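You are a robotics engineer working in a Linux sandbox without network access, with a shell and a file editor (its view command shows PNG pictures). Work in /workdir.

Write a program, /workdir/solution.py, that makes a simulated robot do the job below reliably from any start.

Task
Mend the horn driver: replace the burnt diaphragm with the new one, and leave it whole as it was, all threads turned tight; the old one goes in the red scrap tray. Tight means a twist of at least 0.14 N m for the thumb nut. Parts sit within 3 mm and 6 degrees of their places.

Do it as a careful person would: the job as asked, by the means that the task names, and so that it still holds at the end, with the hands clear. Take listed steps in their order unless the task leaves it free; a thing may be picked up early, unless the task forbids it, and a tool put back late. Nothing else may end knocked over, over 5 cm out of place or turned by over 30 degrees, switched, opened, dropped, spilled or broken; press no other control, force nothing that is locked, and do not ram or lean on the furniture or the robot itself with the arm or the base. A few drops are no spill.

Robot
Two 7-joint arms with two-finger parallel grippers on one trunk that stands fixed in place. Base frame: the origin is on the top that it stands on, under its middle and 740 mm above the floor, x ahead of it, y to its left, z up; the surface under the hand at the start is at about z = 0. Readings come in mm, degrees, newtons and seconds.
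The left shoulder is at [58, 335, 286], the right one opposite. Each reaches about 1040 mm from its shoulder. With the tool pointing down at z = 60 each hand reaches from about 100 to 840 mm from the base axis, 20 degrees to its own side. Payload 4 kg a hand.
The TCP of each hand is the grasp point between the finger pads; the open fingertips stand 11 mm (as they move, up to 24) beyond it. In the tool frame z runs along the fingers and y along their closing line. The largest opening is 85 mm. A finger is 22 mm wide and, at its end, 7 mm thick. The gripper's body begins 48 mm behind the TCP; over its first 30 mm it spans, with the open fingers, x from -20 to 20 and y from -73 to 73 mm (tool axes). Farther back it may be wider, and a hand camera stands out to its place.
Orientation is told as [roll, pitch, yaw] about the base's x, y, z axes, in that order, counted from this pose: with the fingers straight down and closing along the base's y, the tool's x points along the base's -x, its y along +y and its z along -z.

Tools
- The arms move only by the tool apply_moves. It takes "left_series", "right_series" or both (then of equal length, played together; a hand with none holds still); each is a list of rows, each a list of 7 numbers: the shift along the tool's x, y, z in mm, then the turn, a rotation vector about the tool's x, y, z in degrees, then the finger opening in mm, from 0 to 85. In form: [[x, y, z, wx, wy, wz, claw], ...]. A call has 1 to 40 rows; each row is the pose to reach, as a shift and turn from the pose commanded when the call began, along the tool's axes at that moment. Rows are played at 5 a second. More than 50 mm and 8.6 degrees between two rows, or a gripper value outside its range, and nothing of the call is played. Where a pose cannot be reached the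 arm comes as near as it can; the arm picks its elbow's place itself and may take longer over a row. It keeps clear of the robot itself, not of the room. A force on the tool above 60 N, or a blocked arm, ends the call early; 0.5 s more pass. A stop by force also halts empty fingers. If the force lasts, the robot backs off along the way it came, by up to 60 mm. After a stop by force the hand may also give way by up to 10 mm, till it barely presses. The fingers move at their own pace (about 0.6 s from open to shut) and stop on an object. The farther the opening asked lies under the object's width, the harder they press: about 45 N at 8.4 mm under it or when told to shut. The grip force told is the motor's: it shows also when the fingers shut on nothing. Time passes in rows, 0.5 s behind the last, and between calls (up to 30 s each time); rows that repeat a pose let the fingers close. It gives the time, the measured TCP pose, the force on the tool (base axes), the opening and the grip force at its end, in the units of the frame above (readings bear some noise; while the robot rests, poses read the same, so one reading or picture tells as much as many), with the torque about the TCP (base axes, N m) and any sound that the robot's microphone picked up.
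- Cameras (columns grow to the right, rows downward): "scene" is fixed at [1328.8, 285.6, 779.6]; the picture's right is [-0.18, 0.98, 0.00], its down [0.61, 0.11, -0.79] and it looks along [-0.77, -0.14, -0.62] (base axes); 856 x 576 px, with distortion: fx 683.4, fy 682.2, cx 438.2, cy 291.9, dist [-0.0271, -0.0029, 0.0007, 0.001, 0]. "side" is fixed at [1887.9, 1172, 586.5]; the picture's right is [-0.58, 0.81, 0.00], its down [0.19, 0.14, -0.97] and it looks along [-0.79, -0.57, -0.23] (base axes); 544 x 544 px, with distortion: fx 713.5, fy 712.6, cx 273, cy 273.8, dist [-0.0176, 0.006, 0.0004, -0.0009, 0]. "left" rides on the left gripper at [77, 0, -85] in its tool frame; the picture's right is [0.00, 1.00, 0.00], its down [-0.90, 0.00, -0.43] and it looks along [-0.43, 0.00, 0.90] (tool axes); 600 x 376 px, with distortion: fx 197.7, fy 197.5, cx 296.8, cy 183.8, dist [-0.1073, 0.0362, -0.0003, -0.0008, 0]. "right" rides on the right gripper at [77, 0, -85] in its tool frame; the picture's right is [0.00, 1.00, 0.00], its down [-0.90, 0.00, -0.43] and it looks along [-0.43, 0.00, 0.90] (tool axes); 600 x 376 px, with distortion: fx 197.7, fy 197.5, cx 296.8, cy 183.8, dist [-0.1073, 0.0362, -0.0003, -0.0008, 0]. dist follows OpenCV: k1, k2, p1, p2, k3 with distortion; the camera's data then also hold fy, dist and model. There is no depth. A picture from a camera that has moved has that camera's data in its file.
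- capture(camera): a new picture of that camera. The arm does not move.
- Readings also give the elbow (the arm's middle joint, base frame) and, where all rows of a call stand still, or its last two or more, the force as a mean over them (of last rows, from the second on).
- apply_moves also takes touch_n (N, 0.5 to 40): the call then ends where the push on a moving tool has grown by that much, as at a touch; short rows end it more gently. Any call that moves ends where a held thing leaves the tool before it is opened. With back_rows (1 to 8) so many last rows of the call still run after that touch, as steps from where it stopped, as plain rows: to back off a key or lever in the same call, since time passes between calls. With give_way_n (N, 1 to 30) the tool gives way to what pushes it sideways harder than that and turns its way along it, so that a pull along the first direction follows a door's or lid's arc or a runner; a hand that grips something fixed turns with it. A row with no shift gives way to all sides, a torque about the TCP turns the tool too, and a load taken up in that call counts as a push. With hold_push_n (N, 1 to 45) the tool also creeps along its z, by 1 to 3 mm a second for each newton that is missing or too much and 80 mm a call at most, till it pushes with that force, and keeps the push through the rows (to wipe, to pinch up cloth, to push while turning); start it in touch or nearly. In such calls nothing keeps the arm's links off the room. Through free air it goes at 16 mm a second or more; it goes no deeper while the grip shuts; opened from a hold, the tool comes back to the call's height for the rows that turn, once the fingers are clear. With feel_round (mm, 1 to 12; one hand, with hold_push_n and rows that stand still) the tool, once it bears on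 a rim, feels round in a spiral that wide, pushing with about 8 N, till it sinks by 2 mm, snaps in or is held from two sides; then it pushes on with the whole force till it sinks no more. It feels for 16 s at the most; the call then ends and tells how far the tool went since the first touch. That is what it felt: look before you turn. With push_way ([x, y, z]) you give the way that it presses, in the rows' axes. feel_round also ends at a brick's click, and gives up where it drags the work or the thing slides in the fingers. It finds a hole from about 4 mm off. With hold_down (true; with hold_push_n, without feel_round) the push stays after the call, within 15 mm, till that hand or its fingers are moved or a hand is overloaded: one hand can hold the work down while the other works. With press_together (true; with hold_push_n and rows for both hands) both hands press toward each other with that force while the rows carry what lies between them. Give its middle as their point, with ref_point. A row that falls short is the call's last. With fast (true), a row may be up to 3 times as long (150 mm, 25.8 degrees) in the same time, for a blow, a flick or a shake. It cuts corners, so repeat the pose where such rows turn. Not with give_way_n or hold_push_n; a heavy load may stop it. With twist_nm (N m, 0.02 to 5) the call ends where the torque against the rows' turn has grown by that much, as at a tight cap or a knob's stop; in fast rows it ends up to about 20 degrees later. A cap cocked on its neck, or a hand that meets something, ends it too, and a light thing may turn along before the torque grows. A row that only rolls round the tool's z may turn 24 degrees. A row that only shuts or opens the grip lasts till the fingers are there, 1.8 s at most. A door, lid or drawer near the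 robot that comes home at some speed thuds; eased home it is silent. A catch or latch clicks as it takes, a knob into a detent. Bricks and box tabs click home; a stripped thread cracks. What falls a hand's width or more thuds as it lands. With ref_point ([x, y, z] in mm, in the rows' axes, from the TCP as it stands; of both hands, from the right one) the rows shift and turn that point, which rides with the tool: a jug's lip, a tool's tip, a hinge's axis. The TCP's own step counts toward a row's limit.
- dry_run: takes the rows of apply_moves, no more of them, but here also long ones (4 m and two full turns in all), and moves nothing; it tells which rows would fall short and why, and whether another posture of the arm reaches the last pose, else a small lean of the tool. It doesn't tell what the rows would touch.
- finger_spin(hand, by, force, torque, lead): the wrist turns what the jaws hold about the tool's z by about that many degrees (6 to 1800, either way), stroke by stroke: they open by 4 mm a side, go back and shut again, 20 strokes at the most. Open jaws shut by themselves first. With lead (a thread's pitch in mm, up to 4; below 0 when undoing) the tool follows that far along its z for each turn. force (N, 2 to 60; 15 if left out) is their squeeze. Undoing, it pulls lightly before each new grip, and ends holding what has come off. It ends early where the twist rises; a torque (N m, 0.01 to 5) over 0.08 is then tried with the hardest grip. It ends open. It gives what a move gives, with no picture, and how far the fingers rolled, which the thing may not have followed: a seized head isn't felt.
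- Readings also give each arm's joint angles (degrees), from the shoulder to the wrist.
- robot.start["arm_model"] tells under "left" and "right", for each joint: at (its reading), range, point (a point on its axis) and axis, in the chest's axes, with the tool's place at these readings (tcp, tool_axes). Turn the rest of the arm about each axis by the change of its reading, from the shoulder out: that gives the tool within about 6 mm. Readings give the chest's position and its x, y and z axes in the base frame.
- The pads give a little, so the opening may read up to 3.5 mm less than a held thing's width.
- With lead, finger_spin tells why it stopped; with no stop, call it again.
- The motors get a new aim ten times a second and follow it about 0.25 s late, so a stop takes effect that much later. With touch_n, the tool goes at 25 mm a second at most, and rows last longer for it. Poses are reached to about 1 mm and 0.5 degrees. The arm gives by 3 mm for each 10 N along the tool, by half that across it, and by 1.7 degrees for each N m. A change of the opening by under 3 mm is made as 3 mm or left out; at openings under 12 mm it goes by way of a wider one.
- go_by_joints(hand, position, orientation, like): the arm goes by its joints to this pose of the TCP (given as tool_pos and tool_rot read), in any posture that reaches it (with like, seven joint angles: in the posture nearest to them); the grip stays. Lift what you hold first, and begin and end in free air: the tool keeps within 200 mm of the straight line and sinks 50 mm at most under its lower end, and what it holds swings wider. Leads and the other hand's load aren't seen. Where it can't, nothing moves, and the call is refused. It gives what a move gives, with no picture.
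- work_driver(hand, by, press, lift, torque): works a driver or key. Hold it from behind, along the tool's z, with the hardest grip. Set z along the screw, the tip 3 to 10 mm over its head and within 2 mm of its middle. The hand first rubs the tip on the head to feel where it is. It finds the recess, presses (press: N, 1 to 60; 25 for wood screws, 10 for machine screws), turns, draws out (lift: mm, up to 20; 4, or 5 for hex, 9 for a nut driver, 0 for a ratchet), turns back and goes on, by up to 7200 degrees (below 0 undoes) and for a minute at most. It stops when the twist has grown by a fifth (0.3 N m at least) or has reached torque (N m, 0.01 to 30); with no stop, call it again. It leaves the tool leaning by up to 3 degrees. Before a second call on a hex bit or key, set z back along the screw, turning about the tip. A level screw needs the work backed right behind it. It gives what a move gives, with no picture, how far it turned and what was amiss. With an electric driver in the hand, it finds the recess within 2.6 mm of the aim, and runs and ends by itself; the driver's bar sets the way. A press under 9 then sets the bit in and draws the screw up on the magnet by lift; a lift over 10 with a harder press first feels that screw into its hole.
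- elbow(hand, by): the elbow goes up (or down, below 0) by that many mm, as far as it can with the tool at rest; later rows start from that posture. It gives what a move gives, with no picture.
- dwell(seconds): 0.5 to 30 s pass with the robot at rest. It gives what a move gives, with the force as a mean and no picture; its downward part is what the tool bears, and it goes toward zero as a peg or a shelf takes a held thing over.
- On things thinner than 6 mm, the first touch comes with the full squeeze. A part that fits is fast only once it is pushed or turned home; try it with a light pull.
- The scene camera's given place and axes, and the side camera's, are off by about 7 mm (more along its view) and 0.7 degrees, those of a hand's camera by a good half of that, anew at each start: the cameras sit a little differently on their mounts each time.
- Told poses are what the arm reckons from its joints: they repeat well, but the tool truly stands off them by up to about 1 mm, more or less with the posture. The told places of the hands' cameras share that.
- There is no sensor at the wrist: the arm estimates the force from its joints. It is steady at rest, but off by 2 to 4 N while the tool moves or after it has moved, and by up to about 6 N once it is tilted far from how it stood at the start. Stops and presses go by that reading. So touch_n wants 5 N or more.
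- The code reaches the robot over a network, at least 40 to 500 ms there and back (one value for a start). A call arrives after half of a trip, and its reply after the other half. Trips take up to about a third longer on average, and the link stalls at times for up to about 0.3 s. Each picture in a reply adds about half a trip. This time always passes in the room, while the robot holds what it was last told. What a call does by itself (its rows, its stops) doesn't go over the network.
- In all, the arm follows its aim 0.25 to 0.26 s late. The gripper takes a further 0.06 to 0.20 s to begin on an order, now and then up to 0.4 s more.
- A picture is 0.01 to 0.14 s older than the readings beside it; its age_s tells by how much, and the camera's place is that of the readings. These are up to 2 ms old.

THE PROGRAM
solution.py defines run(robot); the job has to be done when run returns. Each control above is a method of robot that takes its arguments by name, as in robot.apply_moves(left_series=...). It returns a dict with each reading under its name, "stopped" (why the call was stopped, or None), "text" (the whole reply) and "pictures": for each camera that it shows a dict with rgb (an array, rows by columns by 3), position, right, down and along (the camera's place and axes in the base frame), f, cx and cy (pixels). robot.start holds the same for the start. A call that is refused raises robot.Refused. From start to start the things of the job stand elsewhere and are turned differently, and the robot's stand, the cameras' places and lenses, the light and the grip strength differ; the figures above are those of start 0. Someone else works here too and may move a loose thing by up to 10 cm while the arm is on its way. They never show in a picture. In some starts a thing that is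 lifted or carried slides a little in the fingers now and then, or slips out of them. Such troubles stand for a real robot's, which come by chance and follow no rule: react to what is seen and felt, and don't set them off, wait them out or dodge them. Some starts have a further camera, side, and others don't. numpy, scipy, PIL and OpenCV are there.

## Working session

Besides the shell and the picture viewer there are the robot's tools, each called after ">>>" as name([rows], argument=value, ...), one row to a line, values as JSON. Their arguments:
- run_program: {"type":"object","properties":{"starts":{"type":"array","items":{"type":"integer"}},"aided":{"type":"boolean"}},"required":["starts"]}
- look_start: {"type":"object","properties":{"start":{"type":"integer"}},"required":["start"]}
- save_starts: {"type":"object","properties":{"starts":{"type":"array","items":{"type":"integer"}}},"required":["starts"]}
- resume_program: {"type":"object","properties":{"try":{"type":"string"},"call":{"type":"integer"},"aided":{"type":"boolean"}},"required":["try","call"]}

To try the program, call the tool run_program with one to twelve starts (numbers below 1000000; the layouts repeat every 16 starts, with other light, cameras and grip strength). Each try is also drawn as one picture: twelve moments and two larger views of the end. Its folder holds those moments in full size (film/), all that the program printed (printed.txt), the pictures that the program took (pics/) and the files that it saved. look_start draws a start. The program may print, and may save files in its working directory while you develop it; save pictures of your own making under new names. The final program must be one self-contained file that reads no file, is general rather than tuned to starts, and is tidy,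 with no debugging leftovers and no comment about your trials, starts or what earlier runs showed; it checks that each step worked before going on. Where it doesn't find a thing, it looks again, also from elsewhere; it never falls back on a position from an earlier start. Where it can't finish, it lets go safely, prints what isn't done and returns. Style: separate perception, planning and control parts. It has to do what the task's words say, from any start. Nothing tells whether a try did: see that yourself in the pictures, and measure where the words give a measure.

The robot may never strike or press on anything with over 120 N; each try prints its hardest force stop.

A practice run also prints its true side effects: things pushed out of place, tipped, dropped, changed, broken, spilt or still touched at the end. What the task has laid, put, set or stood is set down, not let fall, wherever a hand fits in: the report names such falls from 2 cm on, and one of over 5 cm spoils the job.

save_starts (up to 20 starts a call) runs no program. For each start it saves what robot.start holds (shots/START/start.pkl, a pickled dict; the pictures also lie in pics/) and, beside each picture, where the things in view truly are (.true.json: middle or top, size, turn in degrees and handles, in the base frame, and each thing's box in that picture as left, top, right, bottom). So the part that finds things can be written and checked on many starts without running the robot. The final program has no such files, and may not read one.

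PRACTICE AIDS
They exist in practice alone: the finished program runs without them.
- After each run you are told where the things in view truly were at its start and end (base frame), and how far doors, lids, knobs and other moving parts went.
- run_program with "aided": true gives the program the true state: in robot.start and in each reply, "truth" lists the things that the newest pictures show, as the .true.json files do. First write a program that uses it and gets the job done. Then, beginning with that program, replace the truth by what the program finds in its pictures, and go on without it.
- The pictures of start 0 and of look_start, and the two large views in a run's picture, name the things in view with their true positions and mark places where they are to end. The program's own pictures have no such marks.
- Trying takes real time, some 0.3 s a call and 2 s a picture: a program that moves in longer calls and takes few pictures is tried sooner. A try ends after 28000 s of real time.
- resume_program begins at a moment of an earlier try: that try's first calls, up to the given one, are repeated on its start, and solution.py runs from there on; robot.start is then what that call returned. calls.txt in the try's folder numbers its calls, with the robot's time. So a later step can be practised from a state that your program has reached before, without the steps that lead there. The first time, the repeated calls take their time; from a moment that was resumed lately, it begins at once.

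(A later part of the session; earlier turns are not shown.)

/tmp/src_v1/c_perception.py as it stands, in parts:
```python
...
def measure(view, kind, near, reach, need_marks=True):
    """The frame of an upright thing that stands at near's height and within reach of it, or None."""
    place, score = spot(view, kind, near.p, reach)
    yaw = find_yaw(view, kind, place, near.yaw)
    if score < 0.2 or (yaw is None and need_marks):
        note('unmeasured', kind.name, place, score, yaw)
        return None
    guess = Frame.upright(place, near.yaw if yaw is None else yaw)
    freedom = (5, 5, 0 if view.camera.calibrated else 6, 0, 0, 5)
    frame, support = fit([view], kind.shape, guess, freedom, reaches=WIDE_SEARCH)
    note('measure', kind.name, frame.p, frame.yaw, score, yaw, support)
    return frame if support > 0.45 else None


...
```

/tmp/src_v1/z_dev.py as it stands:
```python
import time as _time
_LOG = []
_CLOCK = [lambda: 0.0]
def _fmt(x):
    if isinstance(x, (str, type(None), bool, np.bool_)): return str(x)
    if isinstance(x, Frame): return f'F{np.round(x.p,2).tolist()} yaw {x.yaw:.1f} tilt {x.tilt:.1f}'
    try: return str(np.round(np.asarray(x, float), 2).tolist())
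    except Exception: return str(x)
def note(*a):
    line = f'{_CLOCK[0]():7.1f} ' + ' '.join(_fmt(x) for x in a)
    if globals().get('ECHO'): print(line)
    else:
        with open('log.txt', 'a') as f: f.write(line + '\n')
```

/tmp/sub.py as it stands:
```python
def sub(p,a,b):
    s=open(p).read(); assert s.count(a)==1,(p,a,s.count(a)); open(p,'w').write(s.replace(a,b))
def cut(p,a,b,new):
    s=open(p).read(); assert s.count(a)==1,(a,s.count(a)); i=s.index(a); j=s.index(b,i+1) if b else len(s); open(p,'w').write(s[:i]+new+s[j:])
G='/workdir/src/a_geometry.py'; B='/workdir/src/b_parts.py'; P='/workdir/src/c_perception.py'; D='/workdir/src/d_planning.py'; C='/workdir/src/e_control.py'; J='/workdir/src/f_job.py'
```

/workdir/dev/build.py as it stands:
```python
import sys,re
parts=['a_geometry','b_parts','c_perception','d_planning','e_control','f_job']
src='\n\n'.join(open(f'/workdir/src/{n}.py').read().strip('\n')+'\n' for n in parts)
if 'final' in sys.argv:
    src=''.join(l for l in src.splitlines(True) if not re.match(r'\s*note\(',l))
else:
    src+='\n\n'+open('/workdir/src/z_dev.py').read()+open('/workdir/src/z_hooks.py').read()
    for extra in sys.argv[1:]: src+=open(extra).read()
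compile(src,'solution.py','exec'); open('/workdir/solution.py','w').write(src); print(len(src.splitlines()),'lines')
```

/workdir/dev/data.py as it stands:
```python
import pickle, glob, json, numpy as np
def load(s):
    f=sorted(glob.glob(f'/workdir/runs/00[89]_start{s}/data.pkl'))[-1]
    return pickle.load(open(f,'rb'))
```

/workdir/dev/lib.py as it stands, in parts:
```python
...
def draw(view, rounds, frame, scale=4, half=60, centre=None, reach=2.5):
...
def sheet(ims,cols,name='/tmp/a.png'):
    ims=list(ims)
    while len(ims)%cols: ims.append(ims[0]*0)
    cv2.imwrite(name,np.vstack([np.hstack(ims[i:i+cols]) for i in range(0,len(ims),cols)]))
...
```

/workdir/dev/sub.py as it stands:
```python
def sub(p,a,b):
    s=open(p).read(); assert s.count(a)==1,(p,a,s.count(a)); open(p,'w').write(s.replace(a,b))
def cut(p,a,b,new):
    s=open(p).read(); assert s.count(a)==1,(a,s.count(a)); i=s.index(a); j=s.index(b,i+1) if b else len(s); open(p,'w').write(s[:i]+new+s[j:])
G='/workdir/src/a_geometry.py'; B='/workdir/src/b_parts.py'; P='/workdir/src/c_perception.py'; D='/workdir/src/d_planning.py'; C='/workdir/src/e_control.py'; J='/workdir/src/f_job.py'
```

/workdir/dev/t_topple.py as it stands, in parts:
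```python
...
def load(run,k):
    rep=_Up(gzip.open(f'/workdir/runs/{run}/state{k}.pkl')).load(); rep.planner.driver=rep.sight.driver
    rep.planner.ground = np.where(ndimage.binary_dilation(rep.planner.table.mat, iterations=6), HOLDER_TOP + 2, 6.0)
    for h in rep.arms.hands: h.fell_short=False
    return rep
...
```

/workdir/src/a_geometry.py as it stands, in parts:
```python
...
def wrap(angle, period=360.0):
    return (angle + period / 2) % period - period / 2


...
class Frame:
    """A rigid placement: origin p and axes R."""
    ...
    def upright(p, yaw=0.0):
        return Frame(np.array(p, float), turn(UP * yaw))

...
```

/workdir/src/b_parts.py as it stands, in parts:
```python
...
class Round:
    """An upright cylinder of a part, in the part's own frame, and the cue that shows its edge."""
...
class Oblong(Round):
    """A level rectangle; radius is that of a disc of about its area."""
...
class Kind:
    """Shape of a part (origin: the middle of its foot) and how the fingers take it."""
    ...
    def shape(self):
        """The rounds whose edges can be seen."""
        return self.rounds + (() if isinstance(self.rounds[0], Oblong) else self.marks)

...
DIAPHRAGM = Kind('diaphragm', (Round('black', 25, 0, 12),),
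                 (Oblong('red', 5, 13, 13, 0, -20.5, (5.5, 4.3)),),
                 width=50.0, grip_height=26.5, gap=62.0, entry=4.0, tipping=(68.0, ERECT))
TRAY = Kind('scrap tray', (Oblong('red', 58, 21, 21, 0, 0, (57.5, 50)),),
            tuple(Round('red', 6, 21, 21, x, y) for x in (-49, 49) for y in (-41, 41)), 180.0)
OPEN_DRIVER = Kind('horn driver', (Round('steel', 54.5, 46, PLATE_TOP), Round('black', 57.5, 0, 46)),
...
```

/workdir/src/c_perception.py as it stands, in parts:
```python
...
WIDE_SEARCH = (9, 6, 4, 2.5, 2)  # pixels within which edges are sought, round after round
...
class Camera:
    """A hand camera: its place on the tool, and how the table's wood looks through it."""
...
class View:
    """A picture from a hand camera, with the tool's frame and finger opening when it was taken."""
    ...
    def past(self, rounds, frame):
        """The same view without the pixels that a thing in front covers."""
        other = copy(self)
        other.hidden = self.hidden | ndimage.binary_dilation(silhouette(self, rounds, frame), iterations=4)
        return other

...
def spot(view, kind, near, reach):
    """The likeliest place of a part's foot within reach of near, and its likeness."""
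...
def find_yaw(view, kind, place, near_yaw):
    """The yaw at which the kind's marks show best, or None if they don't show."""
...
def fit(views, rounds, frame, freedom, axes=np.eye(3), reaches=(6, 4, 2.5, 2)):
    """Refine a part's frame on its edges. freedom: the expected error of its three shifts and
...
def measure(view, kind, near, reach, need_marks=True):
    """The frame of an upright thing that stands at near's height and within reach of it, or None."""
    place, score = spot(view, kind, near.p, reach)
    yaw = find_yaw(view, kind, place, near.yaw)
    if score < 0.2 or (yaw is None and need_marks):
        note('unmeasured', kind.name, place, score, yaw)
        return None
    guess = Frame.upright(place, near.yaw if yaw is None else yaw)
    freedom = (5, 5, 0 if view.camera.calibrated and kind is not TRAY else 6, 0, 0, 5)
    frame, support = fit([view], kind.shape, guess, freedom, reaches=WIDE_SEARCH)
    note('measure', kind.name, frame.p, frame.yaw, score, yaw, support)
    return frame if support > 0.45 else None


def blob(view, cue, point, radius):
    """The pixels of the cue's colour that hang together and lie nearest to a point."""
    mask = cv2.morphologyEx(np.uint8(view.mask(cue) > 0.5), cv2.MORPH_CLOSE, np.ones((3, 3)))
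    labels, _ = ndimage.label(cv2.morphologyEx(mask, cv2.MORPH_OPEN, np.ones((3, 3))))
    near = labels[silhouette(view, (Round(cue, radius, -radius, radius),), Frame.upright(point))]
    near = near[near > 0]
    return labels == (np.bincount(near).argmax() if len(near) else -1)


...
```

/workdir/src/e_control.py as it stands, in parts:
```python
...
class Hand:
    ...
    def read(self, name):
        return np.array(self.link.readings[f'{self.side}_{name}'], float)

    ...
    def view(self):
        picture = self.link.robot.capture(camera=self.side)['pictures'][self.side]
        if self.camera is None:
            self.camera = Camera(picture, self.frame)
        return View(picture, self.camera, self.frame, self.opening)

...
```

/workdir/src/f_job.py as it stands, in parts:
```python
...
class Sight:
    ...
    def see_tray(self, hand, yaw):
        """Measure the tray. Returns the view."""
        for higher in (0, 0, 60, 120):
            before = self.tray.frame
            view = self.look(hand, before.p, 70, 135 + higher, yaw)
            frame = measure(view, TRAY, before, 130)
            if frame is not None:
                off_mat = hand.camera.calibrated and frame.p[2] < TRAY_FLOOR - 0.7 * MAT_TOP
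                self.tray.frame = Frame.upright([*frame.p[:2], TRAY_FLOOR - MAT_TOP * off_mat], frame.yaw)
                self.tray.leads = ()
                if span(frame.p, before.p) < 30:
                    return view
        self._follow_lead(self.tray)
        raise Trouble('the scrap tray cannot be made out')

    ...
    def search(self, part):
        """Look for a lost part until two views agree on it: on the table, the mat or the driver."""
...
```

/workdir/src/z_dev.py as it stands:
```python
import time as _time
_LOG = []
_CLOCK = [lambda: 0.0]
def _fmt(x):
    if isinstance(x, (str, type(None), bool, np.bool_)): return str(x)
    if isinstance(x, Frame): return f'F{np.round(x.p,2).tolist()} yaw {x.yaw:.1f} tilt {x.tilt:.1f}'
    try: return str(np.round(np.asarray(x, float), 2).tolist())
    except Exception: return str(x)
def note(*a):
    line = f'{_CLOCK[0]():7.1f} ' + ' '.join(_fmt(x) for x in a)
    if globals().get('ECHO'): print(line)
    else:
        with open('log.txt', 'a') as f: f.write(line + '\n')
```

```bash
cd /workdir && cat > dev/t_tray_cache.py <<'E'
exec(open('/workdir/dev/lib.py').read())
import re,glob
out=[]
for run in sorted(os.listdir('/workdir/runs')):
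    if run[:3] not in ('012','014','021','022','023'): continue
    try: L=open(f'/workdir/runs/{run}/log.txt').read().splitlines()
    except Exception: continue
    idx=[];last=None
    for l in L:
        m=re.search(r'view (\d+) (left|right)',l)
        if m: last=int(m.group(1))
        if 'scrap tray' in l and re.search(r'(un)?measured? scrap tray',l): idx.append(last)
    if not idx: continue
    try: D=pickle.load(open(f'/workdir/runs/{run}/views.pkl','rb'))
    except Exception as e: print(run,e); continue
    for i in idx: out.append((run,i,D[i]))
print(len(out))
pickle.dump(out,open('/tmp/tray.pkl','wb'))
E
python3 dev/t_tray_cache.py
cat > dev/t_tray.py <<'E'
exec(open('/workdir/dev/lib.py').read())
ECHO=False
def mk(d):
    pic=dict(d['pic']); pic['rgb']=cv2.imdecode(pic['rgb'],1); tool=Frame(d['p'],d['R'])
    cam=Camera(pic,tool); cam.mount=Frame(*d['mount']); cam.wood=d['wood']; cam.calibrated=d['calibrated']
    v=View(pic,cam,tool,d['opening'])
    if d.get('hold'): v=v.past(DIAPHRAGM.rounds, tool@Frame(*d['hold']))
    return v
rng=np.random.default_rng(0)
T=pickle.load(open('/tmp/tray.pkl','rb'))
if __name__=='__main__':
  for run,i,d in T:
    v=mk(d); t=[t for t in d['truth'] if t['name']=='red scrap tray']
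    if not t: continue
    t=t[0]; true=np.array(t['top'])
    near=Frame.upright(true+[*rng.normal(0,8,2),0],0)
    place,score=spot(v,TRAY,near.p,130); yaw=find_yaw(v,TRAY,place,near.yaw)
    f=measure(v,TRAY,near,130)
    print(run,i,d['side'][0],int(d['calibrated']),'L' if d.get('hold') else '-','spot',(place-true)[:2].round(),round(score,2),'yaw',None if yaw is None else round(wrap(yaw-t['yaw'],180)), '->', None if f is None else ((f.p-true).round(1), round(wrap(f.yaw-t['yaw'],180))))
E
python3 dev/t_tray.py
```

```text
95
012_start10 27 r 1 L spot [2. 2.] 0.77 yaw 0 -> (array([ 0.4, -0.2, -0.1]), 0)
012_start10 28 r 1 - spot [-0. -1.] 0.6 yaw 0 -> (array([-0.4,  0.1, -0.3]), 0)
012_start11 37 r 1 L spot [-4.  1.] 0.8 yaw 0 -> (array([ 0.1, -0.2, -1. ]), 0)
012_start11 38 r 1 - spot [-1.  0.] 0.61 yaw 0 -> (array([ 0.5, -0.1, -1.1]), 0)
012_start11 60 r 1 - spot [-1.  0.] 0.6 yaw 0 -> (array([ 0.6,  0.2, -0.6]), 0)
012_start12 35 r 1 L spot [-0. -1.] 0.78 yaw 0 -> (array([ 0.2,  0.1, -0.8]), 0)
012_start12 36 r 1 - spot [-0. -1.] 0.61 yaw 1 -> (array([ 0.5, -0.5, -0.5]), 0)
012_start12 58 r 1 - spot [ 1. -1.] 0.61 yaw 0 -> (array([ 0.2, -0.6, -0.7]), 0)
012_start4 30 r 1 L spot [-8.  0.] 0.85 yaw -89 -> (array([-11.5,  -0.9, -27.2]), 90)
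012_start4 31 r 1 - spot [-0.  1.] 0.58 yaw 1 -> (array([-0.1,  0.4, -0.2]), 0)
012_start4 50 r 1 - spot [-8. -0.] 0.64 yaw -87 -> (array([-8. , -6.1, -2.4]), -90)
014_start2 42 r 1 L spot [1. 1.] 0.78 yaw 0 -> (array([ 0.1,  0.4, -1.3]), 0)
014_start2 43 r 1 - spot [-0.  1.] 0.62 yaw 0 -> (array([ 0.2,  0.8, -1.1]), 0)
014_start2 77 r 1 - spot [1. 1.] 0.61 yaw 0 -> (array([ 0.2,  0.8, -1.1]), 0)
014_start3 31 r 1 L spot [-1.  0.] 0.76 yaw -2 -> (array([-0.3, -0.3,  1.2]), 0)
014_start3 32 r 1 - spot [-1.  1.] 0.6 yaw 1 -> (array([-0.1,  0.4,  1. ]), 0)
014_start3 57 r 1 - spot [-1.  1.] 0.6 yaw 0 -> (array([-0.3,  0.4,  1. ]), 0)
014_start5 38 r 1 L spot [ 0. -1.] 0.79 yaw 0 -> (array([ 0. , -0.9, -1.6]), 0)
014_start5 39 r 1 - spot [-1. -0.] 0.62 yaw 0 -> (array([ 0.1, -1.1, -2. ]), 0)
014_start5 61 r 1 - spot [-1. -1.] 0.61 yaw 1 -> (array([ 0. , -0.8, -1.4]), 0)
014_start6 33 r 1 L spot [-1.  1.] 0.77 yaw 0 -> (array([-0.8, -0.2,  0.6]), -1)
014_start6 34 r 1 - spot [-1.  1.] 0.61 yaw 0 -> (array([-0.3,  0.2,  0.5]), -1)
014_start6 53 r 1 - spot [-1.  0.] 0.61 yaw -1 -> (array([-0.4,  0.2,  0.5]), -1)
014_start7 39 r 1 L spot [0. 0.] 0.79 yaw 0 -> (array([-0.4, -0.4, -1.5]), 0)
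014_start7 40 r 1 - spot [-1. -1.] 0.62 yaw 1 -> (array([-0.7, -0.4, -1.3]), 0)
014_start7 62 r 1 - spot [-1.  1.] 0.62 yaw 0 -> (array([-0.5, -0.3, -1.5]), 0)
014_start8 39 r 1 L spot [-1. -0.] 0.79 yaw -2 -> (array([-0.7, -0.9,  0.6]), 0)
014_start8 40 r 1 - spot [-2. -0.] 0.61 yaw 1 -> (array([ 0. , -0.8,  0.5]), 0)
014_start8 59 r 1 - spot [-2.  0.] 0.61 yaw 2 -> (array([-0.4, -0.5,  0.5]), 0)
014_start9 33 r 1 L spot [ 1. -1.] 0.78 yaw 0 -> (array([ 0.1, -0.3, -0.2]), 0)
014_start9 34 r 1 - spot [ 1. -1.] 0.6 yaw 0 -> (array([ 0.2, -0.6, -0.1]), 0)
014_start9 53 r 1 - spot [1. 1.] 0.61 yaw 0 -> (array([ 0.2, -0.2, -0. ]), 0)
021_start16 34 r 1 L spot [1. 1.] 0.8 yaw 1 -> (array([ 0.4, -0.3, -1.6]), 0)
021_start16 35 r 1 - spot [ 1. -1.] 0.61 yaw 0 -> (array([ 0.7, -0.5, -1. ]), 0)
021_start16 57 r 1 - spot [-0. -1.] 0.61 yaw 0 -> (array([ 0.5, -0.4, -1.1]), 0)
021_start17 32 r 1 L spot [1. 2.] 0.79 yaw 2 -> (array([ 0.3,  0.7, -0.6]), 1)
021_start17 33 r 1 - spot [1. 2.] 0.62 yaw 1 -> (array([-0.5,  0.5, -0.5]), 1)
021_start17 52 r 1 - spot [-1.  0.] 0.62 yaw 1 -> (array([-0.5,  0.5, -0.8]), 1)
021_start18 43 r 1 L spot [-1.  0.] 0.79 yaw 1 -> (array([-0. ,  0.5, -1.8]), 0)
021_start18 44 r 1 - spot [-1.  1.] 0.61 yaw 0 -> (array([ 0.2,  0.5, -1.1]), 0)
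021_start18 70 r 1 - spot [0. 2.] 0.61 yaw 0 -> (array([ 0.1,  0.6, -1.4]), 0)
021_start19 31 r 1 L spot [-2. -0.] 0.79 yaw -1 -> (array([-1. , -1. ,  0.6]), 0)
021_start19 32 r 1 - spot [-2. -0.] 0.6 yaw 1 -> (array([-0.9, -0.3,  0.8]), 0)
021_start19 61 r 1 - spot [-3.  1.] 0.58 yaw 0 -> (array([-1.3, -0.5,  0.6]), 0)
021_start20 30 r 1 L spot [-5.  0.] 0.82 yaw -2 -> (array([-0.1,  1.4, -0.3]), 0)
021_start20 31 r 1 - spot [-8.  1.] 0.65 yaw -87 -> (array([-12.2,   1.9, -27.1]), 90)
021_start20 50 r 1 - spot [-1.  1.] 0.59 yaw 0 -> (array([-0.2,  1.4, -0.2]), 0)
021_start21 38 r 1 L spot [-1.  1.] 0.78 yaw 0 -> (array([ 0.2, -0.6, -1.3]), 0)
021_start21 39 r 1 - spot [-0. -0.] 0.62 yaw 0 -> (array([ 0.1, -0.5, -0.9]), 0)
021_start21 61 r 1 - spot [-0. -1.] 0.62 yaw 0 -> (array([ 0.3, -0.7, -1.1]), 0)
021_start26 33 r 1 L spot [1. 1.] 0.77 yaw 0 -> (array([ 0.9,  0.5, -0. ]), 0)
021_start26 34 r 1 - spot [-1.  0.] 0.6 yaw 0 -> (array([0.2, 0.1, 0.1]), 0)
021_start26 60 r 1 - spot [-0. -2.] 0.61 yaw 0 -> (array([ 0.3, -0.6,  0.3]), 0)
021_start27 37 r 1 L spot [-1.  2.] 0.79 yaw -1 -> (array([-0.8,  0.3, -0.2]), 0)
021_start27 38 r 1 - spot [-1.  2.] 0.61 yaw 0 -> (array([-0.5,  0.4, -0.1]), 0)
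021_start27 60 r 1 - spot [-0.  1.] 0.61 yaw 0 -> (array([-0.6,  0.4, -0.4]), 0)
021_start29 38 r 1 L spot [-8. -2.] 0.85 yaw None -> None
021_start29 39 r 1 L spot [-8. -1.] 0.85 yaw -89 -> (array([-8.1, -8.4, -2.5]), -90)
021_start29 40 r 1 - spot [-6. -2.] 0.62 yaw -2 -> (array([ 0.3, -0.7, -1.5]), 0)
021_start29 66 r 1 - spot [-7. -4.] 0.62 yaw -1 -> (array([ 0.4, -0.7, -1.2]), 0)
021_start30 36 r 1 L spot [1. 1.] 0.78 yaw 0 -> (array([ 0.4,  0.3, -2.4]), 0)
021_start30 37 r 1 - spot [1. 1.] 0.62 yaw 0 -> (array([ 0.2,  0.4, -1.4]), 0)
021_start30 63 r 1 - spot [-0.  0.] 0.63 yaw 0 -> (array([-1.1,  0.3, -2.3]), 0)
021_start31 36 r 1 L spot [-3.  5.] 0.81 yaw 1 -> (array([-0.1, -0.6, -0.4]), 0)
021_start31 37 r 1 L spot [0. 0.] 0.77 yaw 1 -> (array([-0.1, -0.6, -0.4]), 0)
021_start31 38 r 1 - spot [-2. -1.] 0.6 yaw 0 -> (array([ 0. , -0.2, -0.3]), 0)
021_start31 60 r 1 - spot [-1. -1.] 0.6 yaw 0 -> (array([ 0. , -0.3, -0.5]), 0)
022_start22 33 r 1 L spot [-2.  1.] 0.76 yaw -1 -> (array([-0.3,  0.4,  0.6]), -1)
022_start22 34 r 1 - spot [-0. -0.] 0.6 yaw -1 -> (array([-0.1,  0.2,  1.1]), -1)
022_start22 48 r 1 - spot [-0.  0.] 0.6 yaw -1 -> (array([-0.1,  0.3,  0.9]), -1)
022_start23 41 r 1 L spot [-1. -0.] 0.78 yaw -1 -> (array([-0.5,  0.2,  0.6]), 0)
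022_start23 42 r 1 - spot [-0.  2.] 0.61 yaw 0 -> (array([0.2, 0.6, 0.8]), 0)
022_start23 56 r 1 - spot [-1.  2.] 0.61 yaw 0 -> (array([0.2, 0.4, 0.5]), 0)
022_start24 47 r 1 L spot [-3.  2.] 0.8 yaw 0 -> (array([ 0.2, -0.5, -0.1]), -1)
022_start24 48 r 1 - spot [ 0. -1.] 0.59 yaw 0 -> (array([ 0.1, -0.6,  0.4]), 0)
022_start24 69 r 1 - spot [ 0. -1.] 0.59 yaw -1 -> (array([ 0.1, -0.6,  0.4]), -1)
022_start25 39 r 1 L spot [-0.  1.] 0.78 yaw 0 -> (array([ 0.1,  0.6, -0.4]), 1)
022_start25 40 r 1 - spot [1. 1.] 0.61 yaw 0 -> (array([ 0.2,  0.6, -0.1]), 1)
022_start25 53 r 1 - spot [-1.  2.] 0.61 yaw 1 -> (array([ 0.2,  0.8, -0.2]), 1)
022_start28 37 r 1 L spot [-1. -1.] 0.78 yaw -1 -> (array([-0.1, -0.1, -0.3]), 0)
022_start28 38 r 1 - spot [-1.  0.] 0.6 yaw -1 -> (array([-0.4,  0.1, -0.5]), 0)
022_start32 44 r 1 L spot [0. 1.] 0.79 yaw 0 -> (array([-0. , -0.2, -0.7]), 0)
022_start32 45 r 1 - spot [-1.  0.] 0.6 yaw 0 -> (array([-0. , -0.5, -0.9]), 0)
022_start32 50 r 1 L spot [-1. -1.] 0.78 yaw 0 -> (array([ 0.2, -0.6, -0.9]), 0)
022_start32 51 r 1 - spot [-0. -0.] 0.6 yaw 0 -> (array([-0.9, -0.5, -1.1]), 0)
022_start32 56 r 1 L spot [-1. -1.] 0.79 yaw 0 -> (array([-0.9, -0.3, -1. ]), 0)
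022_start32 57 r 1 - spot [-0. -0.] 0.6 yaw 0 -> (array([-0.9, -0. , -0.8]), 0)
022_start32 62 r 1 L spot [-0. -1.] 0.79 yaw 0 -> (array([-0.8, -0.3, -0.9]), 0)
022_start32 63 r 1 - spot [-1. -1.] 0.6 yaw 0 -> (array([-0.8, -0.3, -0.9]), 0)
022_start33 33 r 1 L spot [-1.  3.] 0.8 yaw 0 -> (array([-0.4, -0.1, -1.1]), 0)
022_start33 34 r 1 - spot [-1.  0.] 0.6 yaw 0 -> (array([-0.3, -0.4, -0.7]), 0)
022_start33 51 r 1 - spot [-0. -1.] 0.6 yaw 0 -> (array([-0.4, -0.3, -0.8]), 0)
022_start46 42 r 1 L spot [1. 1.] 0.79 yaw 0 -> (array([ 0.1, -0.8, -0.1]), 0)
022_start46 43 r 1 - spot [ 1. -0.] 0.61 yaw 0 -> (array([ 0.1, -0.5,  0.2]), 0)
022_start46 57 r 1 - spot [-1. -1.] 0.61 yaw 0 -> (array([ 0.4, -0.7,  0.1]), 0)
```

```bash
cd /workdir && cat > /tmp/t.py <<'E'
exec(open('/workdir/dev/t_tray.py').read().split("if __name__")[0])
ims=[]
for run,i,d in T:
    if (run,i) not in (('012_start4',30),('012_start4',50),('021_start20',31),('021_start29',38),('021_start29',39),('021_start29',40)): continue
    v=mk(d); t=[t for t in d['truth'] if t['name']=='red scrap tray'][0]; true=Frame.upright(t['top'],t['yaw'])
    ims.append(draw(v,TRAY.shape,true,scale=2,half=110))
    place,score=spot(v,TRAY,true.p,130)
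    for yaw in (0,90):
        f,s=fit([v],TRAY.shape,Frame.upright(place,t['yaw']+yaw),(5,5,6,0,0,5),reaches=WIDE_SEARCH)
        print(run,i,yaw,(f.p-true.p).round(1),round(s,2))
sheet(ims,3)
E
python3 /tmp/t.py
```

```text
012_start4 30 0 [-0.2  0.   0.1] 1.0
012_start4 30 90 [-8.   6.7 -2.6] 0.65
012_start4 50 0 [-0.2  0.8 -0.2] 1.0
012_start4 50 90 [-8.1  7.6 -2.6] 0.67
021_start20 31 0 [-0.4  1.5 -0.1] 1.0
021_start20 31 90 [-8.2 -5.3 -2.3] 0.65
021_start29 38 0 [-0.1 -1.3 -1.3] 1.0
021_start29 38 90 [-7.9 -8.3 -2.7] 0.65
021_start29 39 0 [-0.3 -1.4 -1. ] 1.0
021_start29 39 90 [-12.   -1.7 -28.9] 0.75
021_start29 40 0 [ 0.3 -0.7 -1.5] 1.0
021_start29 40 90 [-7.4 -8.  -1.8] 0.6
```

View /tmp/a.png

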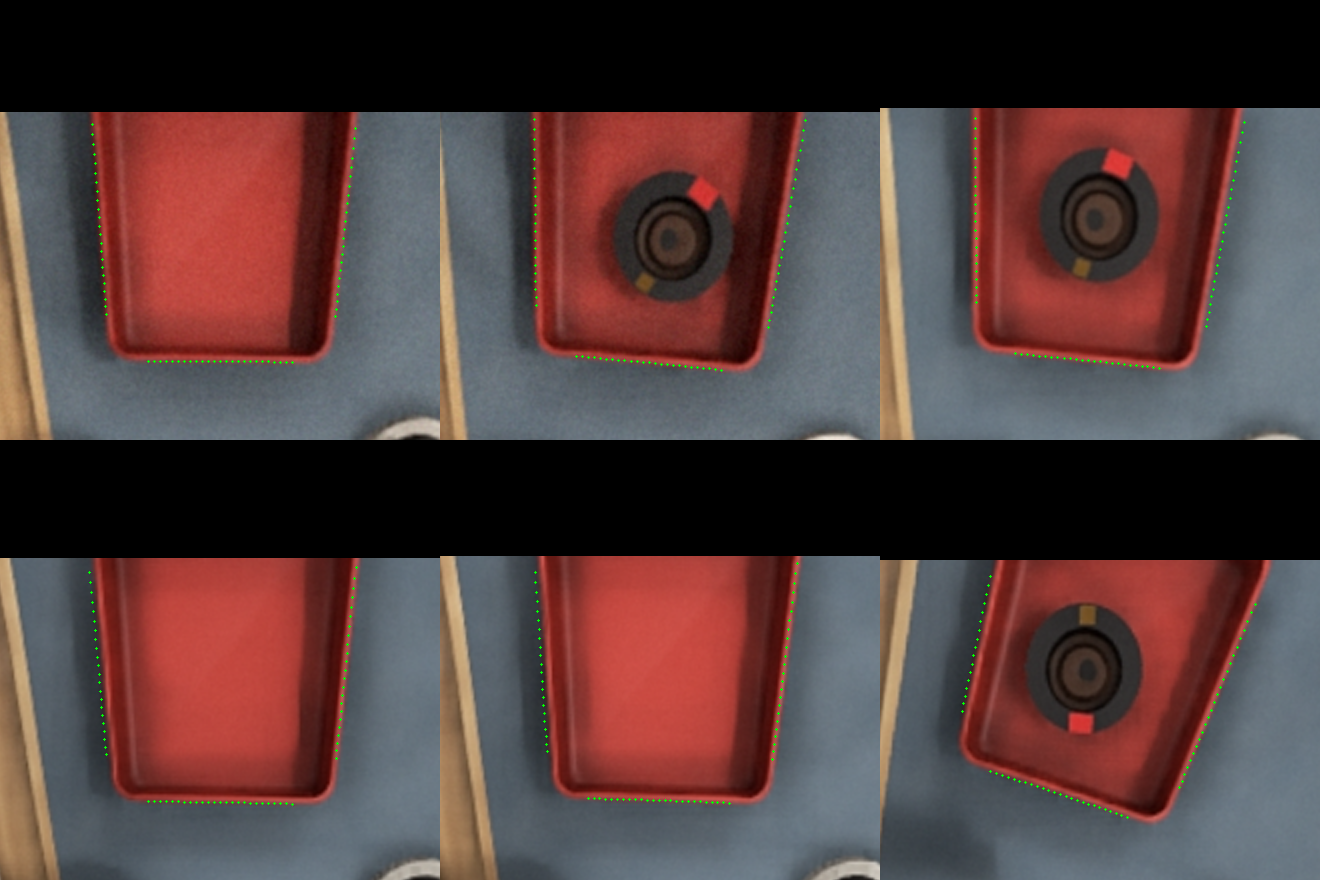

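```bash
cd /workdir && cat > /tmp/e.py <<'E'
exec(open('/workdir/dev/sub.py').read())
sub(P,"""    freedom = (5, 5, 0 if view.camera.calibrated and kind is not TRAY else 6, 0, 0, 5)
""","""    freedom = (5, 5, 0 if view.camera.calibrated else 6, 0, 0, 5)
""")
sub(P,"""def blob(view, cue, point, radius):""",'''def measure_tray(view, near, reach):
    """The frame of the tray within reach of a point, or None. Only its edges tell its yaw."""
    place, score = spot(view, TRAY, near, reach)
    frame, support = max((fit([view], TRAY.shape, Frame.upright(place, yaw), (5, 5, 6, 0, 0, 5), reaches=WIDE_SEARCH)
                          for yaw in range(0, 180, 12)), key=lambda pair: pair[1])
    note('measure', TRAY.name, frame.p, frame.yaw, score, support)
    return frame if score > 0.2 and support > 0.78 else None


def blob(view, cue, point, radius):''')
sub(J,"frame = measure(view, TRAY, before, 130)","frame = measure_tray(view, before.p, 130)")
sub(B,"""TRAY = Kind('scrap tray', (Oblong('red', 58, 21, 21, 0, 0, (57.5, 50)),),
            tuple(Round('red', 6, 21, 21, x, y) for x in (-49, 49) for y in (-41, 41)), 180.0)""","""TRAY = Kind('scrap tray', (Oblong('red', 58, 21, 21, 0, 0, (57.5, 50)),))""")
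sub(B,"return self.rounds + (() if isinstance(self.rounds[0], Oblong) else self.marks)","return self.rounds + self.marks")
E
python3 /tmp/e.py && cat > /tmp/t.py <<'E'
exec(open('/workdir/dev/t_tray.py').read().split("if __name__")[0])
_n=[]
def note(*a): _n.append(a)
E_=[];t0=time.time()
for run,i,d in T:
    v=mk(d); t=[t for t in d['truth'] if t['name']=='red scrap tray'][0]; true=np.array(t['top'])
    f=measure_tray(v,true+[*rng.normal(0,20,2),0],130)
    if f is None: print(run,i,None,_n[-1]); continue
    E_.append([*(f.p-true),wrap(f.yaw-t['yaw'],180),_n[-1][-1]])
    if abs(np.array(E_[-1][:4])).max()>2.5 or E_[-1][-1]<0.95: print(run,i,np.round(E_[-1],2))
E_=np.array(E_);print(E_.min(0).round(2),E_.max(0).round(2),(time.time()-t0)/len(T))
E
python3 /tmp/t.py
```

```text
[-1.28 -1.43 -2.36 -0.65  1.  ] [0.89 1.54 1.2  0.78 1.  ] 1.0332918518467953
```

```bash
cd /workdir && python3 dev/build.py final && python3 dev/lint.py; cp solution.py dev/final_v1.py; python3 dev/build.py && python3 -c "import ast;ast.parse(open('solution.py').read())"
```

```text
2168 lines
unused def run
unused arg edges eye
2289 lines
```

>>> run_program(starts=[100,101,102,103,104,105,106,107], aided=false)

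```text
start 100: the program ran to its end; ended at 1118 s after 397 calls; force stops 0; side effects: none; picture: runs/025_start100/film.png
truly, at the start (base frame, mm): horn driver middle [243.0, 252.0, 34.0], turned -178.0 degrees; new diaphragm middle [718.0, -367.0, 27.0], turned 0.0 degrees; driver back cover middle [243.0, 252.0, 62.0], turned -178.0 degrees; thumb nut middle [245.0, 210.0, 71.0], turned -178.0 degrees; thumb nut middle [279.0, 275.0, 71.0], turned -178.0 degrees; thumb nut middle [206.0, 272.0, 71.0], turned -178.0 degrees; red scrap tray top [838.0, -258.0, 15.0], turned 0.0 degrees; horn driver leaflet middle [642.0, 18.0, 133.0], turned -9.0 degrees
truly, at the end (base frame, mm): horn driver middle [243.0, 252.0, 34.0], turned -178.0 degrees; new diaphragm middle [244.0, 253.0, 59.0], turned -177.0 degrees; driver back cover middle [243.0, 253.0, 61.0], turned -179.0 degrees; thumb nut middle [244.0, 210.0, 71.0], turned -37.0 degrees; thumb nut middle [279.0, 274.0, 71.0], turned -45.0 degrees; thumb nut middle [206.0, 272.0, 71.0], turned -135.0 degrees; burnt diaphragm middle [838.0, -260.0, 23.0], turned 59.0 degrees; red scrap tray top [838.0, -258.0, 15.0], turned 0.0 degrees
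The horn driver is mended.
t 1117.6

start 101: the program ran to its end; ended at 1270 s after 433 calls; force stops 0; side effects: none; picture: runs/025_start101/film.png
truly, at the start (base frame, mm): horn driver middle [407.0, 407.0, 34.0], turned 129.0 degrees; new diaphragm middle [677.0, -261.0, 27.0], turned 2.0 degrees; driver back cover middle [407.0, 407.0, 62.0], turned 129.0 degrees; thumb nut middle [374.0, 380.0, 71.0], turned 129.0 degrees; thumb nut middle [446.0, 392.0, 71.0], turned 129.0 degrees; thumb nut middle [400.0, 448.0, 71.0], turned 129.0 degrees; red scrap tray top [637.0, -89.0, 15.0], turned -81.0 degrees; horn driver leaflet middle [540.0, 119.0, 133.0], turned -5.0 degrees; horn driver work board middle [515.0, -207.0, 10.0], turned 2.0 degrees; scrap tray middle [637.0, -89.0, 24.0], turned -81.0 degrees; teal tour t-shirt middle [684.0, 449.0, 41.0], its own corners (two of the hem, then the upper outer ends) [[640.0, 313.0, 2.0], [666.0, 449.0, 1.0], [761.0, 363.0, 3.0], [605.0, 379.0, 1.0]], the middle of its top edge [693.0, 588.0, 9.0], 13% lying open
truly, at the end (base frame, mm): horn driver middle [404.0, 404.0, 34.0], turned 127.0 degrees; new diaphragm middle [404.0, 404.0, 59.0], turned 126.0 degrees; driver back cover middle [405.0, 404.0, 61.0], turned 127.0 degrees; thumb nut middle [371.0, 379.0, 71.0], turned -145.0 degrees; thumb nut middle [443.0, 388.0, 71.0], turned -152.0 degrees; thumb nut middle [399.0, 446.0, 71.0], turned -48.0 degrees; burnt diaphragm middle [636.0, -89.0, 23.0], turned 69.0 degrees; red scrap tray top [637.0, -89.0, 15.0], turned -81.0 degrees
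The horn driver is mended.
t 1269.9

start 102: the program ran to its end; ended at 1112 s after 376 calls; force stops 0; side effects: none; picture: runs/025_start102/film.png
truly, at the start (base frame, mm): horn driver middle [361.0, 171.0, 34.0], turned -178.0 degrees; new diaphragm middle [736.0, -409.0, 27.0], turned -3.0 degrees; driver back cover middle [361.0, 171.0, 62.0], turned -178.0 degrees; thumb nut middle [363.0, 129.0, 71.0], turned -178.0 degrees; thumb nut middle [396.0, 194.0, 71.0], turned -178.0 degrees; thumb nut middle [324.0, 191.0, 71.0], turned -178.0 degrees; red scrap tray top [703.0, -222.0, 15.0], turned 52.0 degrees; horn driver leaflet middle [642.0, -29.0, 133.0], turned 1.0 degrees; teal tour t-shirt middle [684.0, 299.0, 41.0], its own corners (two of the hem, then the upper outer ends) [[640.0, 163.0, 2.0], [666.0, 299.0, 1.0], [761.0, 213.0, 3.0], [605.0, 229.0, 1.0]], the middle of its top edge [693.0, 438.0, 9.0], 13% lying open; scrap tray middle [703.0, -222.0, 24.0], turned 52.0 degrees; horn driver work board middle [579.0, -342.0, 10.0], turned -3.0 degrees
truly, at the end (base frame, mm): horn driver middle [360.0, 173.0, 34.0], turned -177.0 degrees; new diaphragm middle [359.0, 174.0, 59.0], turned -177.0 degrees; driver back cover middle [360.0, 174.0, 61.0], turned -178.0 degrees; thumb nut middle [362.0, 131.0, 71.0], turned 123.0 degrees; thumb nut middle [395.0, 196.0, 71.0], turned -120.0 degrees; thumb nut middle [322.0, 192.0, 71.0], turned -111.0 degrees; burnt diaphragm middle [704.0, -222.0, 23.0], turned -173.0 degrees; red scrap tray top [703.0, -222.0, 15.0], turned 52.0 degrees
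the thumb nut 2 slipped out of the fingers; trying again
The horn driver is mended.
t 1112.3

start 103: the program ran to its end; ended at 1111 s after 460 calls; force stops 0; side effects: none; picture: runs/025_start103/film.png
truly, at the start (base frame, mm): horn driver middle [364.0, 369.0, 34.0], turned -141.0 degrees; new diaphragm middle [718.0, -222.0, 27.0], turned 7.0 degrees; driver back cover middle [364.0, 369.0, 62.0], turned -141.0 degrees; thumb nut middle [390.0, 337.0, 71.0], turned -141.0 degrees; thumb nut middle [379.0, 409.0, 71.0], turned -141.0 degrees; thumb nut middle [322.0, 363.0, 71.0], turned -141.0 degrees; red scrap tray top [654.0, -52.0, 15.0], turned -77.0 degrees; horn driver leaflet middle [574.0, 147.0, 133.0], turned -4.0 degrees; teal tour t-shirt middle [734.0, 449.0, 41.0], its own corners (two of the hem, then the upper outer ends) [[690.0, 313.0, 2.0], [716.0, 449.0, 1.0], [811.0, 363.0, 3.0], [655.0, 379.0, 1.0]], the middle of its top edge [743.0, 588.0, 9.0], 13% lying open; scrap tray middle [654.0, -52.0, 24.0], turned -77.0 degrees; horn driver work board middle [552.0, -181.0, 10.0], turned 7.0 degrees
truly, at the end (base frame, mm): horn driver middle [357.0, 368.0, 34.0], turned -142.0 degrees; new diaphragm middle [356.0, 368.0, 59.0], turned -143.0 degrees; driver back cover middle [357.0, 368.0, 62.0], turned -143.0 degrees; thumb nut middle [359.0, 522.0, 11.0], turned -20.0 degrees; thumb nut middle [373.0, 407.0, 71.0], turned 126.0 degrees; thumb nut middle [316.0, 362.0, 71.0], turned -49.0 degrees; burnt diaphragm middle [653.0, -52.0, 23.0], turned -168.0 degrees; red scrap tray top [654.0, -52.0, 15.0], turned -77.0 degrees
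the thumb nut 3 slipped out of the fingers; trying again
the thumb nut 3 is caught; trying again
the thumb nut 3 is caught; trying again
the thumb nut 3 is caught; trying again
the thumb nut 3 is caught; trying again
the thumb nut 3 is caught; trying again
the thumb nut 3 is caught; trying again
Stopped, as the thumb nut 3 is caught. Not done: screw on thumb nut 3; check the thumb nuts; check the tray.
t 1110.9

start 104: the program ran to its end; ended at 1212 s after 434 calls; force stops 0; side effects: none; picture: runs/025_start104/film.png
truly, at the start (base frame, mm): horn driver middle [437.0, 284.0, 34.0], turned 107.0 degrees; new diaphragm middle [766.0, -359.0, 27.0], turned -7.0 degrees; driver back cover middle [437.0, 284.0, 62.0], turned 107.0 degrees; thumb nut middle [397.0, 271.0, 71.0], turned 107.0 degrees; thumb nut middle [468.0, 255.0, 71.0], turned 107.0 degrees; thumb nut middle [447.0, 325.0, 71.0], turned 107.0 degrees; red scrap tray top [739.0, -197.0, 15.0], turned 73.0 degrees; horn driver leaflet middle [614.0, 64.0, 133.0], turned -4.0 degrees; teal tour t-shirt middle [734.0, 349.0, 41.0], its own corners (two of the hem, then the upper outer ends) [[690.0, 213.0, 2.0], [716.0, 349.0, 1.0], [811.0, 263.0, 3.0], [655.0, 279.0, 1.0]], the middle of its top edge [743.0, 488.0, 9.0], 13% lying open
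truly, at the end (base frame, mm): horn driver middle [437.0, 283.0, 34.0], turned 108.0 degrees; driver back cover middle [437.0, 283.0, 61.0], turned 108.0 degrees; thumb nut middle [397.0, 270.0, 71.0], turned 7.0 degrees; thumb nut middle [468.0, 255.0, 71.0], turned 138.0 degrees; thumb nut middle [446.0, 324.0, 71.0], turned -159.0 degrees; burnt diaphragm middle [740.0, -198.0, 23.0], turned 103.0 degrees; red scrap tray top [739.0, -197.0, 15.0], turned 73.0 degrees
the thumb nut 2 cannot be set down there; trying again
The horn driver is mended.
t 1212.4

start 105: the program ran to its end; ended at 1099 s after 381 calls; force stops 0; side effects: none; picture: runs/025_start105/film.png
truly, at the start (base frame, mm): horn driver middle [286.0, 172.0, 34.0], turned -157.0 degrees; new diaphragm middle [680.0, -410.0, 27.0], turned -3.0 degrees; driver back cover middle [286.0, 172.0, 62.0], turned -157.0 degrees; thumb nut middle [302.0, 134.0, 71.0], turned -157.0 degrees; thumb nut middle [311.0, 206.0, 71.0], turned -157.0 degrees; thumb nut middle [244.0, 177.0, 71.0], turned -157.0 degrees; red scrap tray top [715.0, -226.0, 15.0], turned -139.0 degrees; teal tour t-shirt middle [684.0, 299.0, 41.0], its own corners (two of the hem, then the upper outer ends) [[640.0, 163.0, 2.0], [666.0, 299.0, 1.0], [761.0, 213.0, 3.0], [605.0, 229.0, 1.0]], the middle of its top edge [693.0, 438.0, 9.0], 13% lying open; horn driver leaflet middle [630.0, 11.0, 133.0], turned 7.0 degrees
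truly, at the end (base frame, mm): horn driver middle [286.0, 172.0, 34.0], turned -156.0 degrees; new diaphragm middle [286.0, 173.0, 59.0], turned -153.0 degrees; driver back cover middle [287.0, 172.0, 61.0], turned -156.0 degrees; thumb nut middle [303.0, 134.0, 71.0], turned -14.0 degrees; thumb nut middle [311.0, 206.0, 71.0], turned -57.0 degrees; thumb nut middle [244.0, 177.0, 71.0], turned -85.0 degrees; burnt diaphragm middle [716.0, -225.0, 23.0], turned -154.0 degrees; red scrap tray top [715.0, -226.0, 15.0], turned -139.0 degrees
The horn driver is mended.
t 1099.4

start 106: the program ran to its end; ended at 1312 s after 435 calls; force stops 0; side effects: none; picture: runs/025_start106/film.png
truly, at the start (base frame, mm): horn driver middle [265.0, 325.0, 34.0], turned 153.0 degrees; new diaphragm middle [693.0, -412.0, 27.0], turned -2.0 degrees; driver back cover middle [265.0, 325.0, 62.0], turned 153.0 degrees; thumb nut middle [246.0, 288.0, 71.0], turned 153.0 degrees; thumb nut middle [306.0, 328.0, 71.0], turned 153.0 degrees; thumb nut middle [241.0, 360.0, 71.0], turned 153.0 degrees; horn driver leaflet middle [665.0, -43.0, 133.0], turned 8.0 degrees
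truly, at the end (base frame, mm): horn driver middle [264.0, 325.0, 34.0], turned 154.0 degrees; new diaphragm middle [263.0, 324.0, 62.0], turned 155.0 degrees; driver back cover middle [265.0, 326.0, 62.0], turned 152.0 degrees; thumb nut middle [246.0, 288.0, 72.0], turned 72.0 degrees; thumb nut middle [306.0, 328.0, 71.0], turned 119.0 degrees; thumb nut middle [241.0, 360.0, 71.0], turned 79.0 degrees; burnt diaphragm middle [743.0, -291.0, 23.0], turned 124.0 degrees; red scrap tray top [743.0, -291.0, 15.0], turned -41.0 degrees
the burnt diaphragm slipped out of the fingers; trying again
the thumb nut 1 slipped out of the fingers; trying again
the thumb nut 3 slipped out of the fingers; trying again
the thumb nut 3 slipped out of the fingers; trying again
The horn driver is mended.
t 1311.9

start 107: the program ran to its end; ended at 1468 s after 520 calls; force stops 0; side effects: none; picture: runs/025_start107/film.png
truly, at the start (base frame, mm): horn driver middle [497.0, 366.0, 34.0], turned -169.0 degrees; new diaphragm middle [803.0, -250.0, 27.0], turned -1.0 degrees; driver back cover middle [497.0, 366.0, 62.0], turned -169.0 degrees; thumb nut middle [505.0, 325.0, 71.0], turned -169.0 degrees; thumb nut middle [529.0, 393.0, 71.0], turned -169.0 degrees; thumb nut middle [457.0, 380.0, 71.0], turned -169.0 degrees; red scrap tray top [737.0, -83.0, 15.0], turned -77.0 degrees; horn driver leaflet middle [586.0, 129.0, 133.0], turned 5.0 degrees; teal tour t-shirt middle [734.0, 449.0, 41.0], its own corners (two of the hem, then the upper outer ends) [[690.0, 313.0, 2.0], [716.0, 449.0, 1.0], [811.0, 363.0, 3.0], [655.0, 379.0, 1.0]], the middle of its top edge [743.0, 588.0, 9.0], 13% lying open
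truly, at the end (base frame, mm): horn driver middle [496.0, 366.0, 34.0], turned -168.0 degrees; new diaphragm middle [495.0, 366.0, 59.0], turned -169.0 degrees; driver back cover middle [497.0, 366.0, 61.0], turned -168.0 degrees; thumb nut middle [505.0, 325.0, 71.0], turned -81.0 degrees; thumb nut middle [528.0, 394.0, 71.0], turned -15.0 degrees; thumb nut middle [456.0, 379.0, 71.0], turned -57.0 degrees; burnt diaphragm middle [737.0, -83.0, 23.0], turned 148.0 degrees; red scrap tray top [737.0, -83.0, 15.0], turned -77.0 degrees
the new diaphragm slipped out of the fingers; trying again
The horn driver is mended.
t 1467.7
```

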